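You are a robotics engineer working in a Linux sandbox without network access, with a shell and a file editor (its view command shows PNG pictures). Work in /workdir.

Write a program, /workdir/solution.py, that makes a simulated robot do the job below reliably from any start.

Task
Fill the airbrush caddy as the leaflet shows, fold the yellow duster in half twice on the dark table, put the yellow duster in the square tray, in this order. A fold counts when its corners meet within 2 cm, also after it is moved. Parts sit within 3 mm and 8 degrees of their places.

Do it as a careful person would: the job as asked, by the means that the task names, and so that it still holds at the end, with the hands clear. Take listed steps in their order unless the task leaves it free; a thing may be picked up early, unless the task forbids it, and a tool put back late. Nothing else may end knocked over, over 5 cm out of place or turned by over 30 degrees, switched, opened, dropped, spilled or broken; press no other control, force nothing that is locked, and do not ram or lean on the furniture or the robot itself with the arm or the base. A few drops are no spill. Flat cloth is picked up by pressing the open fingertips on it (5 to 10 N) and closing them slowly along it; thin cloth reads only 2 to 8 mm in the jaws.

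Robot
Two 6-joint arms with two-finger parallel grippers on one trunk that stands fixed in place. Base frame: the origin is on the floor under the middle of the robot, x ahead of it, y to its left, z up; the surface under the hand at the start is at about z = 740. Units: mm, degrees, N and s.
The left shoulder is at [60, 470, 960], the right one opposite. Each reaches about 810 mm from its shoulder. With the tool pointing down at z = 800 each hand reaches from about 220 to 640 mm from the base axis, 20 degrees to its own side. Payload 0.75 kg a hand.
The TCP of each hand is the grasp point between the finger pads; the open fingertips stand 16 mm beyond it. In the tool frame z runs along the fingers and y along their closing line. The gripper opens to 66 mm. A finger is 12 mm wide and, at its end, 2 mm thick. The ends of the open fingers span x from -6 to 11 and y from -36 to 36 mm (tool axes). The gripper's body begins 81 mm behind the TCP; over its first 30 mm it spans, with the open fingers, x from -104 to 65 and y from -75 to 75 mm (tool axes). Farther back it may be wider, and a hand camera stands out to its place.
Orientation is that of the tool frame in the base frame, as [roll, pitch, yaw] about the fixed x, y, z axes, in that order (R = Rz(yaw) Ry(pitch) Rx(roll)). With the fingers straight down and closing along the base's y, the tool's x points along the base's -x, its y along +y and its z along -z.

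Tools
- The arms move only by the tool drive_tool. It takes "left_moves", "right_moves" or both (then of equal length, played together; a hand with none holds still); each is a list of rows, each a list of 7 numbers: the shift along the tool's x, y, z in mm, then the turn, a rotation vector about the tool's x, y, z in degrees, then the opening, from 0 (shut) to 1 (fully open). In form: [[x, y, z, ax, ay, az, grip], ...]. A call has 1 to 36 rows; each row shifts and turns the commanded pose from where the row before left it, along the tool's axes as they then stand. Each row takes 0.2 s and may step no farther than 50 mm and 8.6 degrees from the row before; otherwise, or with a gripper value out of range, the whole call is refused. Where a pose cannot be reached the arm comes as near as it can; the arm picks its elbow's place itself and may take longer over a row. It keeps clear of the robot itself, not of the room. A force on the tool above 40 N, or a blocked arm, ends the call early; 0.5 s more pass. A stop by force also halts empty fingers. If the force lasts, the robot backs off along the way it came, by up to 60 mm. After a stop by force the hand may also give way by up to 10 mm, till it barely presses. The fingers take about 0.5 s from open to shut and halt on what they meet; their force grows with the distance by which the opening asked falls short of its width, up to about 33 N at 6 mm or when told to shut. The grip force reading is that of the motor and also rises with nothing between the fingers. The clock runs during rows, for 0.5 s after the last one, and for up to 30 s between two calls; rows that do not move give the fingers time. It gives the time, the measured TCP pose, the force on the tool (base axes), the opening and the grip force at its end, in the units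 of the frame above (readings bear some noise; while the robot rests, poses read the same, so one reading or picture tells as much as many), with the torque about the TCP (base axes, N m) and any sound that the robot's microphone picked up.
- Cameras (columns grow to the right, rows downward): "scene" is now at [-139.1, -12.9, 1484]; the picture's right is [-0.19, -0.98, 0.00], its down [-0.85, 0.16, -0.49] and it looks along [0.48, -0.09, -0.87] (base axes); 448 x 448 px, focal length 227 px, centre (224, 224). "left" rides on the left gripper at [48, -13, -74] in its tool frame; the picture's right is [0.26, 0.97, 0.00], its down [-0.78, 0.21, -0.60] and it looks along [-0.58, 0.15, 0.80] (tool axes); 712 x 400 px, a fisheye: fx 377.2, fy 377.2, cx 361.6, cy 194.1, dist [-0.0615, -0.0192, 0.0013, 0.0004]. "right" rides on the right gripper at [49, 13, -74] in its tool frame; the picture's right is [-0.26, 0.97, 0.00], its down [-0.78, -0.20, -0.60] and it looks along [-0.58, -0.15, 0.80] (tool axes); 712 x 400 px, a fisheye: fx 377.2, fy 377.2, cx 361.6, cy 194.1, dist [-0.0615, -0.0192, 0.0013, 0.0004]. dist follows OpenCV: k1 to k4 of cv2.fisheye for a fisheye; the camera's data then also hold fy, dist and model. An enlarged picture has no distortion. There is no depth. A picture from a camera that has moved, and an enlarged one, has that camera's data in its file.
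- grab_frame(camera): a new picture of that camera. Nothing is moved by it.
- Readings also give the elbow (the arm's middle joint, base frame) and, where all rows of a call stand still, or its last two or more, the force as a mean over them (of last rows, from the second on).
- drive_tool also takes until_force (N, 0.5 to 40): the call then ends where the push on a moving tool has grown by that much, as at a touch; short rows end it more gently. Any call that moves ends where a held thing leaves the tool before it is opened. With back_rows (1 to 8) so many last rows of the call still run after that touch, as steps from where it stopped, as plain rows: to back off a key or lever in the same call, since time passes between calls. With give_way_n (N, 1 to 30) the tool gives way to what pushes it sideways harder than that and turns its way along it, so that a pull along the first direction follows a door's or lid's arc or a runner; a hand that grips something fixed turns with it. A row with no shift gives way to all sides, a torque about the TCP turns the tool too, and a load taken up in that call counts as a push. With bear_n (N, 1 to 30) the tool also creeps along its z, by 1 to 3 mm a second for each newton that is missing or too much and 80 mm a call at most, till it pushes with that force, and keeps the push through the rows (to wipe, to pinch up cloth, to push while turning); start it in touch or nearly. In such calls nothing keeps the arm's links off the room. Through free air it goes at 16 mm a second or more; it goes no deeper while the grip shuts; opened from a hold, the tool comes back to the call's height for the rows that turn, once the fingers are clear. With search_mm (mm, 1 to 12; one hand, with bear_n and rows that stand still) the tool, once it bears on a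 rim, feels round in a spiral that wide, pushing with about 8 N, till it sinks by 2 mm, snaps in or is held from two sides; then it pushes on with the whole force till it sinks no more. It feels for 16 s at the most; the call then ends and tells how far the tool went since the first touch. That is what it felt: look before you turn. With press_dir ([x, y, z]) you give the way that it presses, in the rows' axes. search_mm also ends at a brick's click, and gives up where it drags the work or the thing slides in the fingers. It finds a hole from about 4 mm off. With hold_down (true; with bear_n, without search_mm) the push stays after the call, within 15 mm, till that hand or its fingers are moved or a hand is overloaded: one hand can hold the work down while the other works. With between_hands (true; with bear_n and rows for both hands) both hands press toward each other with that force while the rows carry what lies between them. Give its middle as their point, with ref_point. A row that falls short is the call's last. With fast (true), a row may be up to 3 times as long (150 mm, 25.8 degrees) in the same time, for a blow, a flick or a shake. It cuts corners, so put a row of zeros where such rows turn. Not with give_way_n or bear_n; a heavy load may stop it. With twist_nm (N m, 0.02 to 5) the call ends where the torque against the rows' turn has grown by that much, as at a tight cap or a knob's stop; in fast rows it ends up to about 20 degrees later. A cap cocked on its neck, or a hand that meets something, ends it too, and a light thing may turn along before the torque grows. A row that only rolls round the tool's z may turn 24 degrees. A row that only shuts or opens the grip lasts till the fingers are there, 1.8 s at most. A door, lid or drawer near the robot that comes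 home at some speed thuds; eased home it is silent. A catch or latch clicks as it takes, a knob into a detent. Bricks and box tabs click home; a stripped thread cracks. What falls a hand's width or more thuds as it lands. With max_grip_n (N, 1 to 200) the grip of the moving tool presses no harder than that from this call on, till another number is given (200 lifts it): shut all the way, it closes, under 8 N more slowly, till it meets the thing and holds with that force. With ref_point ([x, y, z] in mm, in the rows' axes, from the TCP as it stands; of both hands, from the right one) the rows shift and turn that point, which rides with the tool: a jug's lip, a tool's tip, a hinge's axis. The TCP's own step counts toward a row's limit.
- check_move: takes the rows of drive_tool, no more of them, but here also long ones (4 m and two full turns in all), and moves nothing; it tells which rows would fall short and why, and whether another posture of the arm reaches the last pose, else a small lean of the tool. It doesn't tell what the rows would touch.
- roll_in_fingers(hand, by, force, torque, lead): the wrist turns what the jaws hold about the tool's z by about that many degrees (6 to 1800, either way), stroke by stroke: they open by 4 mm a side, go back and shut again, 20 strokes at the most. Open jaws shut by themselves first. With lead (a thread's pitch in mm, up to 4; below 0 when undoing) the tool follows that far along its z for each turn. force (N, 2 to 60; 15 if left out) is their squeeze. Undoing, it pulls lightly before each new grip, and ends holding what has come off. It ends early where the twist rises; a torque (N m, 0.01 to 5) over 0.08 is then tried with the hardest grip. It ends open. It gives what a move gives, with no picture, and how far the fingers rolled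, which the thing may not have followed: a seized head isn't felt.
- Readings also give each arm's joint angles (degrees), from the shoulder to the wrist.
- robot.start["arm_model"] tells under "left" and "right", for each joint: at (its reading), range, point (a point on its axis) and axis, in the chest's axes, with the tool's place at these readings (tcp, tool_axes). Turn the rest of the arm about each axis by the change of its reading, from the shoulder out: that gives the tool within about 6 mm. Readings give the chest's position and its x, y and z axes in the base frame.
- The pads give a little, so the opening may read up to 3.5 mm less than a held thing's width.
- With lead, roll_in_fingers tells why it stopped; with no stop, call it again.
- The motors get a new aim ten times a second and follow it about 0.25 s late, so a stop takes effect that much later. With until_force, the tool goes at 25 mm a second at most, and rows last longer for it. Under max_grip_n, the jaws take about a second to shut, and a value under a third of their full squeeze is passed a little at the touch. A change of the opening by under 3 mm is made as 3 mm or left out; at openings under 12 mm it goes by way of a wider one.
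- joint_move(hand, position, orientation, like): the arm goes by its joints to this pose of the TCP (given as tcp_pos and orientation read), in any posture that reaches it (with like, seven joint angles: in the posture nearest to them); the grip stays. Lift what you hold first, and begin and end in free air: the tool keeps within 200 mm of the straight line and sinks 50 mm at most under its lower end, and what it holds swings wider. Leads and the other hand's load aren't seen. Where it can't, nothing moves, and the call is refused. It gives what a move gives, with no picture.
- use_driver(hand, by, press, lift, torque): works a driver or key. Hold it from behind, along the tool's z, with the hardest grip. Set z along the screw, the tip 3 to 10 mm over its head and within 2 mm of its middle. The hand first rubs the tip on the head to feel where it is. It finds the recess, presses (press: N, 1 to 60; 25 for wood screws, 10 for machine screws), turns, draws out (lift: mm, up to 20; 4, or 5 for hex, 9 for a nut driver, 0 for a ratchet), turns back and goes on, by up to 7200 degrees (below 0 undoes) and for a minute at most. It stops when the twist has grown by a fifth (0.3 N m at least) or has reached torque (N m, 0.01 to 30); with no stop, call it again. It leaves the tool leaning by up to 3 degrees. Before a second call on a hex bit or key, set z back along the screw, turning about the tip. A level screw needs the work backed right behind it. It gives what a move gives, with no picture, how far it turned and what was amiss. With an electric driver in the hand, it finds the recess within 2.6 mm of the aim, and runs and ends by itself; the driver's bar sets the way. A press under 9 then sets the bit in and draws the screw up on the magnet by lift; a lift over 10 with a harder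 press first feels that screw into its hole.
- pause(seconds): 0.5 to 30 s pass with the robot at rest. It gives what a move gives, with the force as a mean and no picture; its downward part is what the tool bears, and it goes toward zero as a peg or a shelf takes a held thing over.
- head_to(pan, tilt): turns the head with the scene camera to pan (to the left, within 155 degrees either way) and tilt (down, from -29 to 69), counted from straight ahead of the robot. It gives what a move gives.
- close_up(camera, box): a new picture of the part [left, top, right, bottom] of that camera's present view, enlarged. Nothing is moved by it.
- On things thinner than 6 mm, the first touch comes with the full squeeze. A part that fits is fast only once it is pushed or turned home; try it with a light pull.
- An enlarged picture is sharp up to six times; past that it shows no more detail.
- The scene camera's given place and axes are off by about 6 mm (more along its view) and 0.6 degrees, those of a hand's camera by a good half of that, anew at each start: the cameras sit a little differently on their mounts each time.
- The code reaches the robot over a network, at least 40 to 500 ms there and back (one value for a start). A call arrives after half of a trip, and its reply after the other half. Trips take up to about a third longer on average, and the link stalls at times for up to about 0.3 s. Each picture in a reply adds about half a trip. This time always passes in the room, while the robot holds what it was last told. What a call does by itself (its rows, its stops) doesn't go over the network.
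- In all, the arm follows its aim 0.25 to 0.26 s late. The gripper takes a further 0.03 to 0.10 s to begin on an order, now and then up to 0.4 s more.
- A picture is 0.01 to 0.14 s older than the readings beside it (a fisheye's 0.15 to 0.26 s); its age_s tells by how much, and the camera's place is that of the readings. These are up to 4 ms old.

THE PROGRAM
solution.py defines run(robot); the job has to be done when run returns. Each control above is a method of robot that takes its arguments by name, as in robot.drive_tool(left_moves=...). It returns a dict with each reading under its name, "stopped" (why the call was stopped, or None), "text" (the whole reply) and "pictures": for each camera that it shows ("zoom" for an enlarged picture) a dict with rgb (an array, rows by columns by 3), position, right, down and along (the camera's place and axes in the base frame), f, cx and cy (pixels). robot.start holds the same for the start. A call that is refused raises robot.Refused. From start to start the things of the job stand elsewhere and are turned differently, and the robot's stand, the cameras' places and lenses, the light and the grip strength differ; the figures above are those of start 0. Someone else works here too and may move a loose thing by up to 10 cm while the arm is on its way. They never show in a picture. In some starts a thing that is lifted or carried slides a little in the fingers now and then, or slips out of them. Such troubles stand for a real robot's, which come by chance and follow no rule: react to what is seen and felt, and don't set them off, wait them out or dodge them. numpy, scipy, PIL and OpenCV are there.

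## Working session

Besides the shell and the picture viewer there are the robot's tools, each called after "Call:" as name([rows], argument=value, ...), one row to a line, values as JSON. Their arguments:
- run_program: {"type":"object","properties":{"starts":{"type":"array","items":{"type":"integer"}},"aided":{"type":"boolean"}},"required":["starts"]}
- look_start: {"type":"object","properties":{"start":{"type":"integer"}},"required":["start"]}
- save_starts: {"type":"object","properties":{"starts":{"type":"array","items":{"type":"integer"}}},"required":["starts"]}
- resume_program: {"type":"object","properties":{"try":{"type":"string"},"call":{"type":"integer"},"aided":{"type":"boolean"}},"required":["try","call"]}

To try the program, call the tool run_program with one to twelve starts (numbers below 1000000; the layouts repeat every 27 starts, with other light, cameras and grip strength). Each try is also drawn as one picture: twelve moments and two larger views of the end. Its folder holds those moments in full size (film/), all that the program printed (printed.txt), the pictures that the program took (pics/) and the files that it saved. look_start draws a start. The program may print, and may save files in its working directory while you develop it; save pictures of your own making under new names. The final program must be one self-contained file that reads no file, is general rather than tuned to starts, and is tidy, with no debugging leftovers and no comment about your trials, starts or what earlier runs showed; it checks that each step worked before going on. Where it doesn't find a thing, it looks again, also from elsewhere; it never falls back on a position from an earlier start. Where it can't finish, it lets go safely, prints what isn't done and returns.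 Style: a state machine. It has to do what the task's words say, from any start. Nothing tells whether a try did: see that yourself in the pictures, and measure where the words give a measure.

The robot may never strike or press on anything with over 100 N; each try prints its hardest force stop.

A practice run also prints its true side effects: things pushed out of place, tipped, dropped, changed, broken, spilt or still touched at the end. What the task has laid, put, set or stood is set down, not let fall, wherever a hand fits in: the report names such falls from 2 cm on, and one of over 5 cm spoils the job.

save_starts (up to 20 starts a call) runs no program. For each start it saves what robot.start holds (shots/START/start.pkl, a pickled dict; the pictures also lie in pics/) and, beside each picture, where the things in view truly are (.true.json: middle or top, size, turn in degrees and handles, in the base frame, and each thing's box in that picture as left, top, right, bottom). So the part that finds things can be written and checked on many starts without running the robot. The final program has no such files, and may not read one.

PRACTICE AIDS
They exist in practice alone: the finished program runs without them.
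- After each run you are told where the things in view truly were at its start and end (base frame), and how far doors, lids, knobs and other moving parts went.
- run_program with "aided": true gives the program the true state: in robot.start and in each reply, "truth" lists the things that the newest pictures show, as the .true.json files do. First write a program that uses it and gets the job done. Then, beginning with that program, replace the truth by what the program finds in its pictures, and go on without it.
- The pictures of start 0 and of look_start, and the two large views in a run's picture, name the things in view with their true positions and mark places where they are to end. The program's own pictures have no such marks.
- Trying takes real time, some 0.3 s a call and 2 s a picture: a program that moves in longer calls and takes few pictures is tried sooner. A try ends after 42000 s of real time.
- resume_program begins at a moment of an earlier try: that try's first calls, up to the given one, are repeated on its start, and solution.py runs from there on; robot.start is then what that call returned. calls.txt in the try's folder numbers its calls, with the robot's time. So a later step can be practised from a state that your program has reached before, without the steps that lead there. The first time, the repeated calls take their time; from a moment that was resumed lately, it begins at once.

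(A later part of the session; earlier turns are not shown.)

```bash
cd /workdir; ls; wc -l src/*.py; ls runs | tail -15; cat src/60_parts.py
```

```text
dev
pics
runs
shots
solution.py
src
start0
   117 src/10_geometry.py
   300 src/20_shapes.py
   346 src/30_vision.py
   401 src/35_scene.py
   387 src/40_arm.py
   322 src/50_plan.py
   301 src/60_parts.py
   375 src/70_cloth.py
   249 src/80_job.py
  2798 total
049_start8399
049_start8443
049_start8459
050_start20346
050_start20375
050_start20406
050_start20437
050_start20452
050_start20476
050_start20512
050_start20520
050_start20554
050_start20596
050_start20613
050_start20633


# ------------------------------------------------------- handling the parts

def frame_round(thing, margin):
    """Points round a thing, to frame a picture."""
    points = carry(thing.T, thing.shape.surface(12)[0])
    return np.concatenate([points + step * margin for step in (X, -X, Y, -Y)])


def frame_at(point, half):
    return point + half * np.array([X + Y, X - Y, Y - X, -X - Y])


def park(world, arm):
    """Take a hand out to its side, where it hides nothing."""
    if not arm.parked:
        goal = pose(pointing(0), (330, 540 * arm.side, 1050))
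        if world is None:
            arm.jump(arm.chain.joints(goal))
        else:
            travel(world, arm, goal, arm.WIDEST)
        arm.parked = True


def withdraw(world, arm):
    """Lift an empty hand straight up from wherever it was left."""
    if arm.T[2, 3] < BOARD_Z + 110:
        way = straight(arm.T, raised(arm.T, BOARD_Z + 110), 0.3)
        way = way[np.cumprod(arm.margin(arm.calibration.joints(way)).min(1) > -1.4) > 0]
        if len(way) and arm.follow(arm.route(way), free=False, expect_stop=True):
            arm.jump(arm.route(way)[-1])


def hover(world, arm, target, distance, turned=0, lean=0):
    """Bring the hand camera over a target, at a distance that is safe for what is known of the arm."""
    heading = bearing(target - arm.chain.shoulder) + turned
    unsure = arm.uncertainty(viewpoint(world, arm, target, distance, heading, lean, 20))
    goal = viewpoint(world, arm, target, distance, heading, lean, min(10 + 3 * unsure, 80))
    travel(world, arm, goal, arm.WIDEST, min(12 + 2 * unsure, 35))


def calibrate(world, arm):
    """Learn how the hand truly lies from views of the caddy and of the fingertips."""
    target = carry(world.caddy.T, (10, 0, Caddy.TOP))
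    frame = carry(world.caddy.T, list(itertools.product((-150, 110), (-150, 150), (15,))))
    views, fingertips = 0, False
    for turned, lean in ((0, 10), (50, 10), (-155, -25), (-40, 20), (20, 0), (0, 25)):
        hover(world, arm, target, 250, turned, lean)
        fingertips = fingertips or arm.find_fingertips()
        view = arm.look(frame)
        if arm.observe(view, world.caddy, world.others()) is not None:
            views, reference = views + 1, board_tones(view, world)
            arm.tones = arm.tones if reference is None else reference
        note('calibrate', arm.name, views, fingertips, arm.tones, arm.calibration.state[:6])  # dev
        if views >= 3 and fingertips:
            break
    if not views:
        raise Trouble(f'the {arm.name} hand does not see the caddy')
    arm.calibrated = True


def calibrate_over_duster(world, arm):
    """Extend what is known of the arm to its postures over the duster."""
    for turned, lean in ((0, 0), (-50 * arm.side, 15)):
        hover(world, arm, world.duster.middle, 260, turned, lean)
        arm.observe(arm.look(world.duster.corners), world.duster.landmark(), world.others())
    arm.knows_duster = True


def weighed(world, view, guess, shift, tilt):
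    """A guess at a part's pose, fitted to a close view, with its merit."""
    others, guess = world.others(guess.name), lowered(world, guess, view.eye)
    found = search(guess, view, spread([shift, shift, 1.5], tilt), others)
    seen = lowered(world, guess.at(found.T), view.eye)
    seen.doubt = spread([2.5, 2.5, 1.5], 2.5)
    seen.merit = merit_of(view, guess.at(found.T), others) - oddness(world, seen) - 0.3 * leans_on_nothing(world, seen)
    if seen.shape is not AIRBRUSH and seen.T[2, 2] < 0.5:
        seen.merit += 0.4 * right_way_up(view, guess.at(found.T), others)
    return seen


def readings_of(world, view, part, earlier):
    """The poses that a close view allows for a part."""
    if part.shape is AIRBRUSH:
        finder = Finder(view, world)
        finder.find([part.name])
        fresh = [thing for _, thing in sorted(finder.found, key=lambda match: -match[0])[:5]]
    else:
        fresh = [part.at(pose(rotation, part.middle - rotation @ part.shape.middle)) for rotation, _ in attitudes(part.shape)[::2]]
    seen = [weighed(world, view, guess, 4, 8) for guess in fresh + earlier]
    seen = sorted((thing for thing in seen if norm(thing.middle - part.middle) < 40), key=lambda thing: -thing.merit)
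    over = [thing.at(thing.T @ pose(turn(X * 180))) if part.shape is AIRBRUSH else end_for_end(thing) for thing in seen[:2]]
    seen += [weighed(world, view, thing, 1.5, 3) for thing in over if part.shape is AIRBRUSH or thing.T[2, 2] > -0.5]
    return seen


def examine(world, arm, name):
    """Find out from close by, and from up to three sides, how a part lies."""
    part, views, best = world.parts[name], [], [world.parts[name]]
    for turned, lean in ((0, 0), (-80 * arm.side, 20), (60 * arm.side, 20)):
        hover(world, arm, part.middle, 130 + part.shape.reach, turned, lean)
        views.append(readings_of(world, arm.look(frame_at(part.middle, part.shape.reach + 22)), part, best[:3]))
        merits = {thing: np.mean([max([0.4] + [other.merit for other in seen if apart(thing, other) < 14]) for seen in views])
                  + thing.merit / 100 for thing in sum(views, [])}
        best = []
        for thing in sorted(merits, key=merits.get, reverse=True):
            best += [thing] * all(apart(thing, other) > 20 for other in best)
        merit, rival = ([merits[thing] for thing in best] + [0, 0])[:2]
        note('  examined', name, merit, rival, *[np.r_[thing.middle, thing.T[:3, 2]] for thing in best[:2]])  # dev
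        if merit > 0.85 and (merit - rival) * len(views) > 0.2:
            break
    if merit < 0.66:
        world.disproved.append((name, part.middle))
        raise Trouble(f'the {name} is not where it was seen')
    world.parts[name] = best[0]


def is_seated(world, arm, name):
    """Whether the hand camera, from one of a few sides, sees a part in its place."""
    part, others = Thing(name, shape_of(name), world.place(name)), world.others(name)
    for turned, lean in ((0, 25), (-60 * arm.side, 20), (50 * arm.side, 0)):
        hover(world, arm, part.middle, 150 + part.shape.reach, turned, lean)
        view = arm.look(frame_at(part.middle, part.shape.reach + 40))
        arm.observe(view, world.caddy, others + [part])
        seen = arm.observe(view, part, others + [world.caddy])
        note('  seated', name, seen and merit_of(view, seen, others + [world.caddy]), seen and np.array(world.error(seen)))  # dev
        if seen is not None and world.fits(seen) and merit_of(view, seen, others + [world.caddy]) > 0.7:
            return True
    return False


def matching_tool(tool, held, goal):
    """The tool pose nearest to `tool` that puts a held part at a goal pose."""
    if held.shape is AIRBRUSH:
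        return goal @ inverse(held.T)
    rotation = swing(tool[:3, :3] @ held.T[:3, 2], goal[:3, 2]) @ tool[:3, :3]
    return pose(rotation, goal[:3, 3] - rotation @ held.T[:3, 3])


class Handler:
    """Carries out one move of a part."""
    SQUEEZE = 30
    DEPTH = Caddy.TOP - Caddy.FLOOR
    # Where beside the hole's middle to aim, try by try: away from the hand camera, and across its view.
    SCATTER = [(0, 0), (0, 0), (1.2, 0), (-1.2, 0), (0, 1.1), (0, -1.1), (2.4, 0), (-2.4, 0)]

    def __init__(self, world, move):
        self.world, self.move, self.arm, self.name = world, move, move.arm, move.part.name
        self.opening = move.width + PLAY

    def run(self):
        self.take()
        self.put()

    def put(self):
        self.bring()
        if self.move.final and self.name in KIT:
            self.seat()
        else:
            self.set_down()
        self.release()

    def sight(self, margin):
        """Look at the part where it is expected, and note where it is."""
        arm, world, expected = self.arm, self.world, self.world.parts[self.name]
        view, others = arm.look(frame_round(expected, margin)), world.others(self.name) + [world.caddy]
        seen = arm.observe(view, expected, others)
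        note('  merit', seen and merit_of(view, seen, others), seen and np.array(seen.why), view.balance)  # dev
        if seen is None or view.edge_match(seen, others) < 0.25:
            raise Trouble(f'the {self.name} is not where it was expected')
        world.parts[self.name] = seen
        return seen

    def rest_of(self, seen):
        """A part as it was seen, but no more than a little off what it rests on."""
        drop = lowered(self.world, seen, self.arm.calibration.camera(self.arm.q)[:3, 3]).middle - seen.middle
        self.world.parts[self.name] = seen.at(shifted(seen.T, unit(drop) * np.clip(norm(drop) - 2, 0, 4) * (drop[2] > 0)))
        return self.world.parts[self.name]

    def take(self):
        arm, world, part = self.arm, self.world, self.move.part
        held = part.at(inverse(self.move.pick) @ part.T)
        unsure = arm.uncertainty(self.move.pick)
        tool, wide = self.move.pick, min(self.opening + 24, arm.WIDEST)
        roomy = self.opening + next((more for more in (8, 4) if world.clearance(tool[None], hand_cloud(arm, self.opening + more), self.name)[0] > 5), 0)
        travel(world, arm, clear_above(world, arm, tool, hand_cloud(arm, wide), least=38 + 3 * unsure), wide)
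        tool = matching_tool(tool, held, self.sight(10 + 2 * unsure).T)
        arm.move(shifted(tool, Z * 24), roomy)
        arm.settle(shifted(tool, Z * 24), within=1.5)
        part = self.sight(8)
        if world.error(part)[0] > 8:
            part = self.rest_of(part)
        tool = matching_tool(tool, held, part.T)
        arm.move(shifted(tool, Z), pace=0.3)
        arm.settle(tool, PAD, within=0.9)
        note('at grasp', unsure, arm.miss(tool, PAD))  # dev
        if norm(arm.miss(tool, PAD)) > 4:
            raise Trouble(f'the fingers do not get round the {self.name}')
        held = part.at(inverse(arm.T) @ part.T)
        arm.follow([arm.q] * 6, 0, False, max_grip_n=self.SQUEEZE)
        note('closed', arm.opening, self.move.width, arm.read('grasp_force'))  # dev
        if abs(arm.opening + 1.5 - self.move.width) > 4:
            arm.set_opening(self.opening)
            raise Trouble(f'the fingers did not close on the {self.name}')
        arm.held = held.at(shifted(held.T, -Y * held.middle[1])) if held.shape is not AIRBRUSH else held
        del world.parts[self.name]

    def inspect(self, doubt, sure=0.55):
        """Measure, in one picture, the caddy and how the part sits in the fingers.
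        Where less than `sure` of its edges are found, see whether it has turned between the pads."""
        arm, world = self.arm, self.world
        arm.check_hold(self.move.width)
        load = arm.held.at(arm.T @ arm.held.T)
        frame = frame_round(load, 6)
        if self.move.final:
            frame = np.vstack([frame, self.move.goal[:3, 3] + [(x, y, 12) for x in (-42, 42) for y in (-55, 55)]])
        view = arm.look(frame)
        if self.move.final and arm.observe(view, world.caddy, world.others() + [load], least=0.4) is None:
            raise Trouble('the caddy is not where it was')
        load = arm.held.at(arm.T @ arm.held.T)
        pad = lever(load.T[:3, 3] - carry(arm.T, PAD))
        doubt = pad @ spread(np.multiply((1, 0.4, 1), doubt), np.multiply((0.6, 2.5, 0.6), doubt), arm.T[:3, :3]) @ pad.T
        others, pads = world.others() + [world.caddy], arm.T @ pose(position=PAD)
        found = search(load, view, doubt, others, 0.7)
        if found.found < sure:
            turned = [search(load.at(pads @ pose(turn(Y * by)) @ inverse(pads) @ load.T), view, doubt + spread(1, 3), others)
                      for by in (0, -12, 12, -24, 24, -38, 38)]
            found = max([found] + [each for each in turned if each.found > found.found + 0.08], key=lambda each: each.found)
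        note('in hand', twist_between(arm.held.T, inverse(arm.T) @ found.T), round(found.found, 2), arm.opening)  # dev
        if found.found < 0.35 and self.move.final:
            raise Trouble(f'the {self.name} is not seen in the fingers')
        if found.found >= 0.35:
            arm.held = load.at(inverse(arm.T) @ found.T)
        if self.move.final and norm(twist_between(self.move.place, self.tool_at(0))[3:]) > 14:
            raise Trouble(f'the {self.name} has turned in the fingers')

    def tool_at(self, height):
        """The tool pose that holds the part this high over its goal."""
        return shifted(matching_tool(self.move.place, self.arm.held, self.move.goal), Z * height)

    def height(self):
        return (self.arm.T @ self.arm.held.T)[2, 3] - self.move.goal[2, 3]

    def astray(self):
        return norm(((self.arm.T @ self.arm.held.T)[:3, 3] - self.move.goal[:3, 3])[:2])

    def bring(self):
        arm, world = self.arm, self.world
        travel(world, arm, clear_above(world, arm, self.tool_at(0), load_cloud(arm)))
        self.inspect(2)

    def seat(self):
        """Line the part up over its hole and lower it to the bottom; where it meets the rim, look and try again."""
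        arm, depth = self.arm, self.DEPTH
        way = self.move.goal[:3, 3] - arm.chain.shoulder
        arc = way * (1, 1, 0) * -4.5 * way[2] / norm(way[:2]) ** 2      # how far the shoulder's lift will draw the part in
        for attempt, (farther, aside) in enumerate(self.SCATTER):
            arm.move(shifted(self.tool_at(depth + 5), arc), pace=0.4)
            self.inspect(*((1.2, 0.68) if attempt else (0.7, 0.55)))
            foot, view = arm.held.T[:3, 3], unit(-arm.T[:3, 0] * (1, 1, 0))
            rim = self.move.goal[:3, 3] + Z * depth + view * farther + np.cross(Z, view) * aside
            if angle(arm.T[:3, :3] @ arm.held.T[:3, 2], Z) > 1.8 or norm((rim - carry(arm.T, foot))[:2]) > 6:
                arm.move(shifted(self.tool_at(depth + 5), arc), pace=0.3)
            arm.line_up(foot, rim, 4.5)
            step, short = arm.shoulder_step(foot, rim)
            note('over hole', attempt, short, step[0], self.height() - depth, angle(arm.T[:3, :3] @ arm.held.T[:3, 2], Z))  # dev
            if self.height() > depth - 2:
                lift = np.eye(6)[1] * (step[1] - 6 / arm.levers(arm.q, foot)[2, 1])
                arm.follow(arm.q + np.outer(np.linspace(0, 1, 7)[1:], lift), free=False, relax=True)
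            note('entered', self.height(), arm.miss(self.tool_at(0), foot), arm.read('wrist_force'))  # dev
            # A part that rests on the rim gives way too, by tipping in the fingers; but then it also strays aside.
            slack = min(attempt, 4) / 2
            for beyond, highest in ((2, np.inf), (9, 5 + 2 * slack)):
                if 1.5 < self.height() < highest and (beyond == 2 or self.astray() < 3.5 + slack):
                    arm.move(self.tool_at(-beyond), pace=0.15, free=False)
                    note('bottom', self.height(), arm.miss(self.tool_at(0), foot), arm.read('wrist_force'))  # dev
            if self.height() < 2.6 + slack and self.astray() < 4.4 + slack / 2:
                return
        raise Trouble(f'the {self.name} does not go into its place')

    def set_down(self):
        """Lower the part until it stands."""
        arm = self.arm
        arm.move(self.tool_at(7), pace=0.4)
        self.inspect(0.7)
        arm.move(self.tool_at(3), pace=0.3)
        arm.settle(self.tool_at(2.5), arm.held.T[:3, 3], 0.6 if self.move.final else 1.5)
        arm.move(self.tool_at(-0.5), pace=0.1, free=False)
        note('set down', self.height(), arm.miss(self.tool_at(0), PAD))  # dev

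    def release(self):
        """Open the fingers, draw back and see how the part has come to rest."""
        arm, world = self.arm, self.world
        arm.check_hold(self.move.width)
        expected = Thing(self.name, arm.held.shape, world.place(self.name) if self.move.final else self.move.goal)
        arm.follow([arm.q] * 3, np.linspace(self.move.width, self.opening, 3), False)
        arm.held, world.parts[self.name], expected.plain = None, expected, False
        arm.move(clear_above(world, arm, arm.T, hand_cloud(arm, self.opening), least=30), pace=0.25)
        if self.move.final or (self.name in KIT and expected.T[2, 2] > 0.9):
            self.sight(14)
```

```bash
cd /workdir; cat src/35_scene.py
```

```text
# --------------------------------------------------------------- the scene

class Head:
    """The scene camera, with the correction that makes the table level in its pictures."""
    DOUBT = spread(7, 0.7)

    def __init__(self, link):
        self.link, self.correction, self.tones = link, np.eye(4), np.float32([5.25, -0.04, 0])
        self.f = link.robot.start['pictures']['scene']['f']
        self.eye = np.array(link.robot.start['pictures']['scene']['position'])

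    def survey(self, target, columns=3, rows=2, f=1200):
        """Turn to a point and join enlarged pictures into one view."""
        way = target - self.eye
        self.link.call('head_to', pan=float(bearing(way)), tilt=float(np.clip(90 - angle(way, -Z), 0, 68)))
        tile = int(round(448 * self.f / f))
        left, top = 224 - columns * tile // 2, 224 - rows * tile // 2
        boxes = [[left + i * tile, top + j * tile, left + (i + 1) * tile, top + (j + 1) * tile]
                 for j in range(rows) for i in range(columns)]
        view = self.stitch([self.link.call('close_up', camera='scene', box=box)['pictures']['zoom'] for box in boxes], columns)
        self.T = view.T
        return view

    def glance(self, points):
        """One enlarged picture that holds the points, without turning the head."""
        uv = View(np.zeros((1, 1, 3), np.uint8), self.f, (224, 224), self.T).project(points)
        half = max(np.ptp(uv, axis=0).max() / 2 + 2, 38)
        centre = np.clip((uv.min(0) + uv.max(0)) / 2, half, 448 - half)
        box = np.r_[centre - half, centre + half].astype(int).tolist()
        view = self.stitch([self.link.call('close_up', camera='scene', box=box)['pictures']['zoom']], 1)
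        balance(view, self.tones)
        return view

    def stitch(self, tiles, columns):
        """Join tiles, each brought to the exposure of its neighbours."""
        def gain(a, b):
            return np.median((a.mean(0) + 2) / (b.mean(0) + 2))
        images = [tile['rgb'].astype(np.float32) for tile in tiles]
        for k, image in enumerate(images):
            gains = [gain(images[k - columns][-2:], image[:2])] if k >= columns else []
            if k % columns:
                gains.append(gain(images[k - 1][:, -2:].swapaxes(0, 1), image[:, :2].swapaxes(0, 1)))
            image *= np.mean(gains or 1)
        rgb = np.vstack([np.hstack(images[k:k + columns]) for k in range(0, len(images), columns)])
        first = tiles[0]
        return View(rgb.clip(0, 255).astype(np.uint8), first['f'], (first['cx'], first['cy']),
                    camera_pose(first) @ self.correction)

    def confirms(self, view, world):
        """Whether the caddy is still where it was."""
        caddy = world.caddy
        found = search(caddy, view, spread([2, 2, 0.3], [0.05, 0.05, 1]), world.others())
        return found.found > 0.5 and norm(twist_between(caddy.T, found.T) * (1, 1, 0, 0, 0, 2)) < 2

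    def level(self, view, caddy):
        """Fit the caddy and its board, and correct the camera so that they lie flat. Gives the caddy's pose."""
        both = Compound([(CADDY, np.eye(4)), (BOARD, BOARD_FROM_CADDY)], (-91, 0, 0), 230)
        for shape, reaches in ((CADDY, (7, 5, 3.5, 2.5)), (both, (5, 3.5, 2.5, 2, 1.5)), (both, (2, 1.5))):
            H = lever(caddy[:3, 3] - view.eye)
            doubt = H @ self.DOUBT @ H.T + spread([60, 60, 0.1], [0.01, 0.01, 10])
            found = fit(Thing('caddy', shape, caddy), [view], doubt, reaches=reaches)
            if found.found < 0.4:
                raise Trouble('the caddy is not seen')
            error = self.DOUBT @ H.T @ np.linalg.solve(doubt, twist_between(caddy, found.T))
            level = twisted(view.T, -error)
            seen = level @ inverse(view.T) @ found.T
            caddy = pose(turn(Z * bearing(seen[:3, 0])), (*seen[:2, 3], BOARD_Z))
            self.correction, view.T = self.correction @ inverse(view.T) @ level, level
        return caddy


def find_caddy(view):
    """The rough pose of the caddy, by the pattern of its holes and rings seen from above."""
    low, step, half = np.array([200, -600]), 2.0, 66
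    flat = tones(view.from_above(low, (900, 800), BOARD_Z + Caddy.TOP, step)[0]) * View.EDGE_WEIGHTS
    cells = np.dstack(np.meshgrid(*[np.arange(-half, half + 1) * step] * 2, [0], indexing='ij'))
    best = (-1, None)
    for heading in range(-45, 46, 3):
        local = cells @ turn(Z * heading)
        on_top = CADDY.rack.distance(local + Z) < 0
        pattern = np.zeros(local.shape, np.float32)
        for _, ring, place, radius in KIT.values():
            out = norm(local[..., :2] - place) - radius
            pattern[out < Caddy.RING_WIDTH] = np.subtract(TONES[ring][0], TONES['wood'][0]) * View.EDGE_WEIGHTS
            pattern[out < 0] = (-0.6, 0, 0)
        pattern[on_top] -= pattern[on_top].mean(0)
        mask = on_top.astype(np.float32)
        mean, square = (cv2.filter2D(image, -1, mask / mask.sum()) for image in (flat, flat * flat))
        match = sum(cv2.filter2D(flat[..., k], -1, pattern[..., k] * mask) for k in range(3))
        match /= np.sqrt(((square - mean * mean).sum(-1) + 0.01) * mask.sum() * (pattern[on_top] ** 2).sum())
        cell = np.unravel_index(match.argmax(), match.shape)
        if match[cell] > best[0]:
            best = (match[cell], pose(turn(Z * heading), (*(low + np.array(cell) * step), BOARD_Z)))
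    note('caddy match', best[0])  # dev
    if best[0] < 0.4:
        raise Trouble('the caddy is not seen')
    return best[1]


def board_tones(view, world):
    """The board's tones in a view: the reference for that camera's colours."""
    grid = np.stack(np.meshgrid(np.linspace(-160, 10, 18), np.linspace(-140, 140, 28), 0), -1).reshape(-1, 3)
    points = carry(world.board.T, grid)
    points = points[view.visible(points, world.others())]
    if len(points) < 40:
        return None
    return np.median(sample(view.sharp, view.project(points)), 0) / View.EDGE_WEIGHTS


def balance(view, reference):
    """Set a view's reference tones; its exposure is the one that best explains the backdrops."""
    pixels = view.sharp[::12, ::12].reshape(-1, 3) / View.EDGE_WEIGHTS - reference
    exposures = np.arange(-0.6, 0.61, 0.05, dtype=np.float32)[:, None] * np.float32(X)
    fitness = [np.log(Colours(pixels - exposure).backdrop).mean() - exposure[0] ** 2 for exposure in exposures]
    view.balance = reference + exposures[np.argmax(fitness)]


def leaflet_edge(view, caddy):
    """How far to the side of the caddy's middle the leaflet's white margin begins."""
    asides, heights = np.arange(-168, -280, -2), np.arange(6, 62, 4)
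    points = carry(caddy, np.array([[(34 + 0.4 * z, y, z) for y in asides] for z in heights]))
    light = np.median(sample(view.sharp, view.project(points))[..., 0], 0) / View.EDGE_WEIGHTS[0] - view.balance[0]
    return asides[np.argmax(light > -0.25)]


def attitudes(shape):
    """Rotations in which a part may be found, each with a cost for being unusual."""
    if shape is AIRBRUSH:
        return [(turn(Z * heading) @ turn(X * roll), 0.02) for heading in range(0, 360, 6) for roll in (0, 180)]
    return [(np.eye(3), 0)] + [(turn(Z * heading) @ turn(Y * tilt), cost)
                               for tilt, step, cost in ((24, 45, 0.08), (90, 15, 0.08)) for heading in range(0, 360, step)]


def lowered(world, thing, eye):
    """A thing moved along the line of sight to where it rests on something."""
    way = (thing.middle - eye) / (eye[2] - thing.middle[2])
    points = carry(thing.T, thing.shape.surface(4)[0])
    drops = points[:, 2].min() - TABLE_Z - np.arange(0, 40, 0.5)
    gaps = np.min([floor.distance(points + drops[:, None, None] * way).min(1) for floor in world.floors], 0)
    first = np.argmax(gaps > -1.5)
    return thing.at(shifted(thing.T, way * drops[first + np.argmax(np.minimum(gaps[first:first + 4], -0.1))]))


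def wobble(world, thing):
    """How many mm a thing is from standing steadily on what lies under it."""
    points = carry(thing.T, thing.shape.surface(3)[0])
    gaps = np.min([floor.distance(points) for floor in world.floors], 0)
    weight = carry(thing.T, VALVE_AXIS[:3, 3] + Y * 12 if thing.shape is AIRBRUSH else thing.shape.middle)
    for gap in range(1, 12):
        feet = points[gaps < gap, :2].astype(np.float32)
        if len(feet) > 2 and cv2.pointPolygonTest(cv2.convexHull(feet), tuple(weight[:2]), False) >= 0:
            break
    return gap


def merit_of(view, thing, others=()):
    """How well a thing at a pose explains a view: about 1 where it is right."""
    inside, around = view.colour_match(thing, others)
    thing.why = (view.edge_match(thing, others), inside, around)  # dev
    return view.edge_match(thing, others) + 0.7 * (min(inside, 0.75) - around)


def oddness(world, thing):
    """What it takes from a match's merit that the thing is not at rest, is on the caddy or is out of the work area."""
    return (0.025 * max(wobble(world, thing) - 2, 0) + 0.15 * (world.caddy.distance(thing.middle - 25 * Z) < 0)
            + (not world.reachable(thing.middle)))


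def leans_on_nothing(world, thing):
    """Whether a round part is neither upright nor lying although the ground under it is level and has no holes."""
    if thing.shape is AIRBRUSH or not 0.3 < abs(thing.T[2, 2]) < 0.975 or world.caddy.distance(thing.middle - 25 * Z) < 0:
        return False
    points = carry(thing.T, thing.shape.surface(4)[0])
    return np.ptp(points[:, 2] - np.min([floor.distance(points) for floor in world.floors], 0)) < 1


def end_for_end(thing):
    """A round part turned over, with its wide body where it was."""
    body = thing.shape.z[thing.shape.r > thing.shape.radius - 0.1]
    return thing.at(thing.T @ pose(turn(X * 180), Z * (body.min() + body.max())))


def apart(a, b):
    """By what angle two poses of a part differ, other than about its own axis if it is round."""
    return norm(twist_between(a.T, b.T)[3:]) if a.shape is AIRBRUSH else angle(a.T[:3, 2], b.T[:3, 2])


def right_way_up(view, thing, others=()):
    """How much better than end for end a round part fits a view, by the edges in which the two differ."""
    traces = [view.trace(each.T, *view.outline(each, others, 0.5)) for each in (thing, end_for_end(thing))]
    scale, strengths = view.scale(thing.middle), []
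    if min(len(uv) for uv, _ in traces) < 10:
        return 0.0
    for (uv, normals), (rival, _) in zip(traces, traces[::-1]):
        own = cKDTree(rival).query(uv)[0] > 1.7 * scale
        if own.sum() < 4:
            strengths.append(0.35)
            continue
        across = sample(view.sharp, uv[own] + np.arange(-5, 6)[:, None, None] * normals[own] * scale / 4)
        steps = uniform_filter1d(across[4:] - across[:-4], 1 + own.sum() // 4, axis=1)
        slope = norm(steps).max(0)
        strengths.append(np.mean(slope ** 2 / (slope ** 2 + 0.05 ** 2)))
    return strengths[0] - strengths[1]


FAINT_COLOURS = ('black', 'brass', 'steel')


class Finder:
    """Finds loose parts anywhere in a view by their colours and outlines."""

    def __init__(self, view, world):
        self.view, self.world = view, world
        self.shrink = max(1.6 * view.scale(view.on_plane(view.size / 2, BOARD_Z)), 1)
        small = cv2.resize(view.rgb, None, fx=1 / self.shrink, fy=1 / self.shrink, interpolation=cv2.INTER_AREA)
        self.colours = Colours(tones(small) - view.balance)
        uv = (np.dstack(np.indices(small.shape[:2])[::-1]) + 0.5) * self.shrink
        ground = view.on_plane(uv, BOARD_Z + 20)
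        self.open = ((world.reachable(ground) | world.reachable(view.on_plane(uv, TABLE_Z)))
                     * np.where(world.caddy.distance(ground - 10 * Z) < 0, 0.4, 1))
        self.sure, self.found = [], []

    def spots(self, material, count):
        """Places in the picture with a patch of a colour."""
        likeness = self.colours[material]
        score = (cv2.GaussianBlur(likeness, (0, 0), 3) - cv2.GaussianBlur(likeness, (0, 0), 12)) * self.open
        spots = (np.array([cell[::-1] for cell in peaks(score, 8, 40) if score[cell] > 0.04]).reshape(-1, 2) + 0.5) * self.shrink
        return spots[self.view.visible(self.view.on_plane(spots, TABLE_Z - 5), self.sure)][:count] if len(spots) else []

    def matches(self, name, uv, key):
        """The best fits of a part whose key colour is near a pixel, each with its merit."""
        view, shape, reach = self.view, shape_of(name), 17
        centre = view.on_plane(uv, BOARD_Z + 10)
        scale = view.scale(centre)
        patch = Patch(view, uv, (1.6 * shape.reach + reach + 5) * scale, scale)
        points, materials = shape.surface(3)
        anchor, rough = points[materials == key].mean(0), []
        for rotation, cost in attitudes(shape):
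            lying_cup = key == 'steel' and rotation[2, 2] < 0.5
            thing = Thing(name, shape, pose(rotation, centre - rotation @ (shape.middle if lying_cup else anchor)))
            score = (cv2.GaussianBlur(patch.edge_score(*view.trace(thing.T, *view.outline(thing)), reach * scale), (0, 0), 1)
                     + 0.4 * patch.colour_score(*view.coloured(thing), reach * scale))
            cell = peaks(score, 1, 1)[0]
            shift = view.on_plane(uv + patch.shifts(score)[cell], centre[2]) - centre
            rough.append((score[cell] - cost, thing.at(shifted(thing.T, shift)), cost))
        rough.sort(key=lambda match: -match[0])
        fits = [self.refined(thing, cost) for merit, thing, cost in rough[:4] if merit > max(0.3, rough[0][0] - 0.15)]
        if shape is not AIRBRUSH:
            fits += [self.refined(end_for_end(thing), 0.08) for _, thing in fits[:2] if thing.T[2, 2] < 0.5]
        if shape is AIRBRUSH and fits:
            best = max(fits, key=lambda match: match[0])[1]
            rolled = [best.at(best.T @ pose(turn(X * roll))) for roll in range(0, 360, 15)]
            rolled = [thing for thing in rolled if -0.5 < thing.T[2, 1] < 0.75]
            rolled.sort(key=lambda thing: 0.02 * wobble(self.world, lowered(self.world, thing, view.eye)) - merit_of(view, thing))
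            fits += [self.refined(thing, 0.02) for thing in rolled[:6]]
        return fits

    def refined(self, thing, cost):
        view = self.view
        doubt = spread([4, 4, 1], 7 if cost else 1.5)
        found = fit(lowered(self.world, thing, view.eye), [view], doubt, reaches=(7, 5, 3.5, 2.5, 2, 1.5))
        thing = lowered(self.world, thing.at(found.T), view.eye)
        sight = np.r_[unit(thing.middle - view.eye), 0, 0, 0] * (4 if cost else 1)
        thing.plain = not cost
        thing.doubt = (np.linalg.inv(np.linalg.inv(doubt) + found.information / 20) + spread([2, 2, 1], 0.7)
                       + np.outer(sight, sight))
        return merit_of(view, thing, self.sure) - cost - oddness(self.world, thing), thing

    def find(self, names):
        """Give each part the best match that no other part has taken."""
        taken, matches = [part for part in self.world.parts.values() if part.name not in names], []
        self.sure = list(taken)
        for name in sorted(names, key=lambda name: (key_colour(name) in FAINT_COLOURS, -shape_of(name).reach)):
            key = key_colour(name)
            own = [match for uv in self.spots(key, 10 if key in FAINT_COLOURS else 4) for match in self.matches(name, uv, key)]
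            self.sure += [thing for merit, thing in sorted(own, key=lambda match: -match[0])[:1] if merit > 1.05 and key != 'steel']
            matches += own
        found, self.found = {}, matches
        self.all = matches  # dev
        for merit, thing in sorted(matches, key=lambda match: -match[0]):
            core = carry(thing.T, thing.shape.surface(5)[0] * 0.7 + thing.shape.middle * 0.3)
            disproved = any(name == thing.name and norm(spot - thing.middle) < 25 for name, spot in self.world.disproved)
            if merit > (0.85 if disproved else 0.6) and thing.name not in found and all(other.distance(core).min() > 0 for other in taken):
                found[thing.name], thing.merit, thing.plain = thing, merit, thing.plain and merit > 0.85
                taken.append(thing)
        return found


class Flat:
    """A thin thing with a closed outline in its xy plane."""

    def __init__(self, outline):
        self.outline, self.middle, self.reach = outline, outline.mean(0), 0

    def edges(self, eye, step):
        return self.outline, unit(np.roll(self.outline, -2, 0) - np.roll(self.outline, 2, 0))


def yellow_outline(view, low, high, height):
    """The outline of the largest yellow patch in a rectangle at one height, and its area."""
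    flat, covered = view.from_above(low, high, height, 1)
    image = tones(cv2.GaussianBlur(flat, (0, 0), 0.8)) - view.balance
    mask = cv2.morphologyEx(np.uint8(Colours(image).yellowness * covered > 0.5), cv2.MORPH_OPEN, np.ones((3, 3), np.uint8))
    # The sheen on a fold and the line of a hem are less yellow than the rest.
    pale = (image[..., 2] > 0.22) & (image[..., 0] > -0.1)
    mask |= cv2.morphologyEx(mask, cv2.MORPH_CLOSE, np.ones((15, 15), np.uint8)) & pale
    mask |= cv2.morphologyEx(mask, cv2.MORPH_CLOSE, np.ones((7, 7), np.uint8)) & (image[..., 2] > 0.22)
    contours = cv2.findContours(mask, cv2.RETR_EXTERNAL, cv2.CHAIN_APPROX_NONE)[0]
    if not contours or max(map(cv2.contourArea, contours)) < 150:
        raise Trouble('the duster is not seen')
    contour = max(contours, key=cv2.contourArea)
    return np.c_[contour[:, 0, ::-1] + low, np.full(len(contour), height)], cv2.contourArea(contour)


def cloth_rim(view, near, reach=50):
    """The duster's outline round a place."""
    return yellow_outline(view, near[:2] - reach, near[:2] + reach, near[2])[0]


def cloth_corner(view, near, outward, reach=50):
    """The duster's corner that points outward, sought round a place."""
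    rim, outward = cloth_rim(view, near, reach), unit(outward)
    along = rim @ outward
    corner = rim[along > along.max() - 1].mean(0) + outward
    if abs(corner - near).max() > reach - 3 or not view.visible(corner + np.outer((2, 4), outward), []).all():
        raise Trouble("the duster's corner is not seen")
    return corner


class Cloth:
    """The duster's outline and corners as a view shows them, taken to lie at one height."""

    def __init__(self, view, height=TABLE_Z + 1):
        rim, self.area = yellow_outline(view, (150, -800), (850, 700), height)
        if self.area < 6000:
            raise Trouble('the duster is not seen')
        self.whole = view.covers(view.project(rim), 6).all()
        self.middle = rim.mean(0)
        self.outline = rim + unit(rim - self.middle) * 0.5
        self.heading = (cv2.minAreaRect(np.float32(rim[:, :2]))[2] + 45) % 90 - 45
        self.size = np.ptp(rim @ turn(Z * self.heading), axis=0)[:2]
        # Near right, far right, far left, near left.
        self.corners = np.array([self.outline[np.argmax(self.outline @ towards(self.heading + diagonal))]
                                 for diagonal in (-135, -45, 45, 135)])
        self.span = (1, -1, -1, 1) @ self.corners / 2       # from the far edge to the near one
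        self.width = norm(self.corners[3] - self.corners[0])

    @property
    def folds(self):
        """How many folds the outline's size tells of; None where it fits no number."""
        for folds, size in enumerate(((262, 262), (262, 132), (135, 135))):
            if abs(self.size - size).max() < 30 and self.area > 0.8 * self.size.prod():
                return folds
        return None

    def notch(self, corner):
        """The width of the step that the outline has at a corner where the layers' own corners do not meet."""
        hull = np.sort(cv2.convexHull(np.float32(self.outline[:, :2]), returnPoints=False).ravel())
        widths = [0]
        for stretch, end in zip(np.split(self.outline, hull)[1:], self.outline[np.roll(hull, -1)]):
            chord = end - stretch[0]
            depth = norm(np.cross(stretch - end, unit(chord))).max()
            if depth > max(6.5, 0.18 * norm(chord)) and norm(end - chord / 2 - self.corners[corner]) < 50:
                widths.append(norm(chord))
        return max(widths)

    def edge_near(self, point, outward):
        """Where a line through a point leaves the duster."""
        offsets = self.outline - point
        along = offsets @ outward
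        return point + outward * along[norm(offsets - np.outer(along, outward)) < 5].max(initial=-99)

    def landmark(self):
        smooth = sum(np.roll(self.outline, k, 0) for k in range(-2, 3))[::4] / 5
        return Thing('duster', Flat(smooth - self.middle), pose(position=self.middle), spread([1.5, 1.5, 1], 0.3))


def find_tray(view):
    """The tray, as a light square on dark ground."""
    low, step, half = np.array([150, -800]), 4.0, 42
    flat, covered = view.from_above(low, (850, 700), TABLE_Z + 12, step)
    image = tones(flat) - view.balance
    light = np.clip(image[..., 0] - 2 * abs(image[..., 2] - 0.12) + 0.25, 0, 0.4) / 0.4
    cells = np.dstack(np.meshgrid(*[np.arange(-half, half + 1) * step] * 2, [0], indexing='ij'))
    best = (-1, None)
    for heading in range(-45, 45, 5):
        out = abs(cells @ turn(Z * heading)).max(-1)
        inside, border = np.float32(out < 92), np.float32((out > 108) & (out < 120))
        score = (cv2.filter2D(np.float32(light * covered), -1, inside / inside.sum())
                 - cv2.filter2D(np.float32(np.where(covered, light, 0.7)), -1, border / border.sum()))
        cell = np.unravel_index(score.argmax(), score.shape)
        if score[cell] > best[0]:
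            best = (score[cell], pose(turn(Z * heading), (*(low + np.array(cell) * step), TABLE_Z)))
    note('tray match', best[0], best[1][:3, 3])  # dev
    if best[0] < 0.5:
        raise Trouble('the tray is not seen')
    tray = Thing('tray', TRAY, best[1])
    found = search(tray, view, spread([4, 4, 0.3], [0.1, 0.1, 2]))
    return tray.at(found.T) if found.found > 0.5 else tray
```

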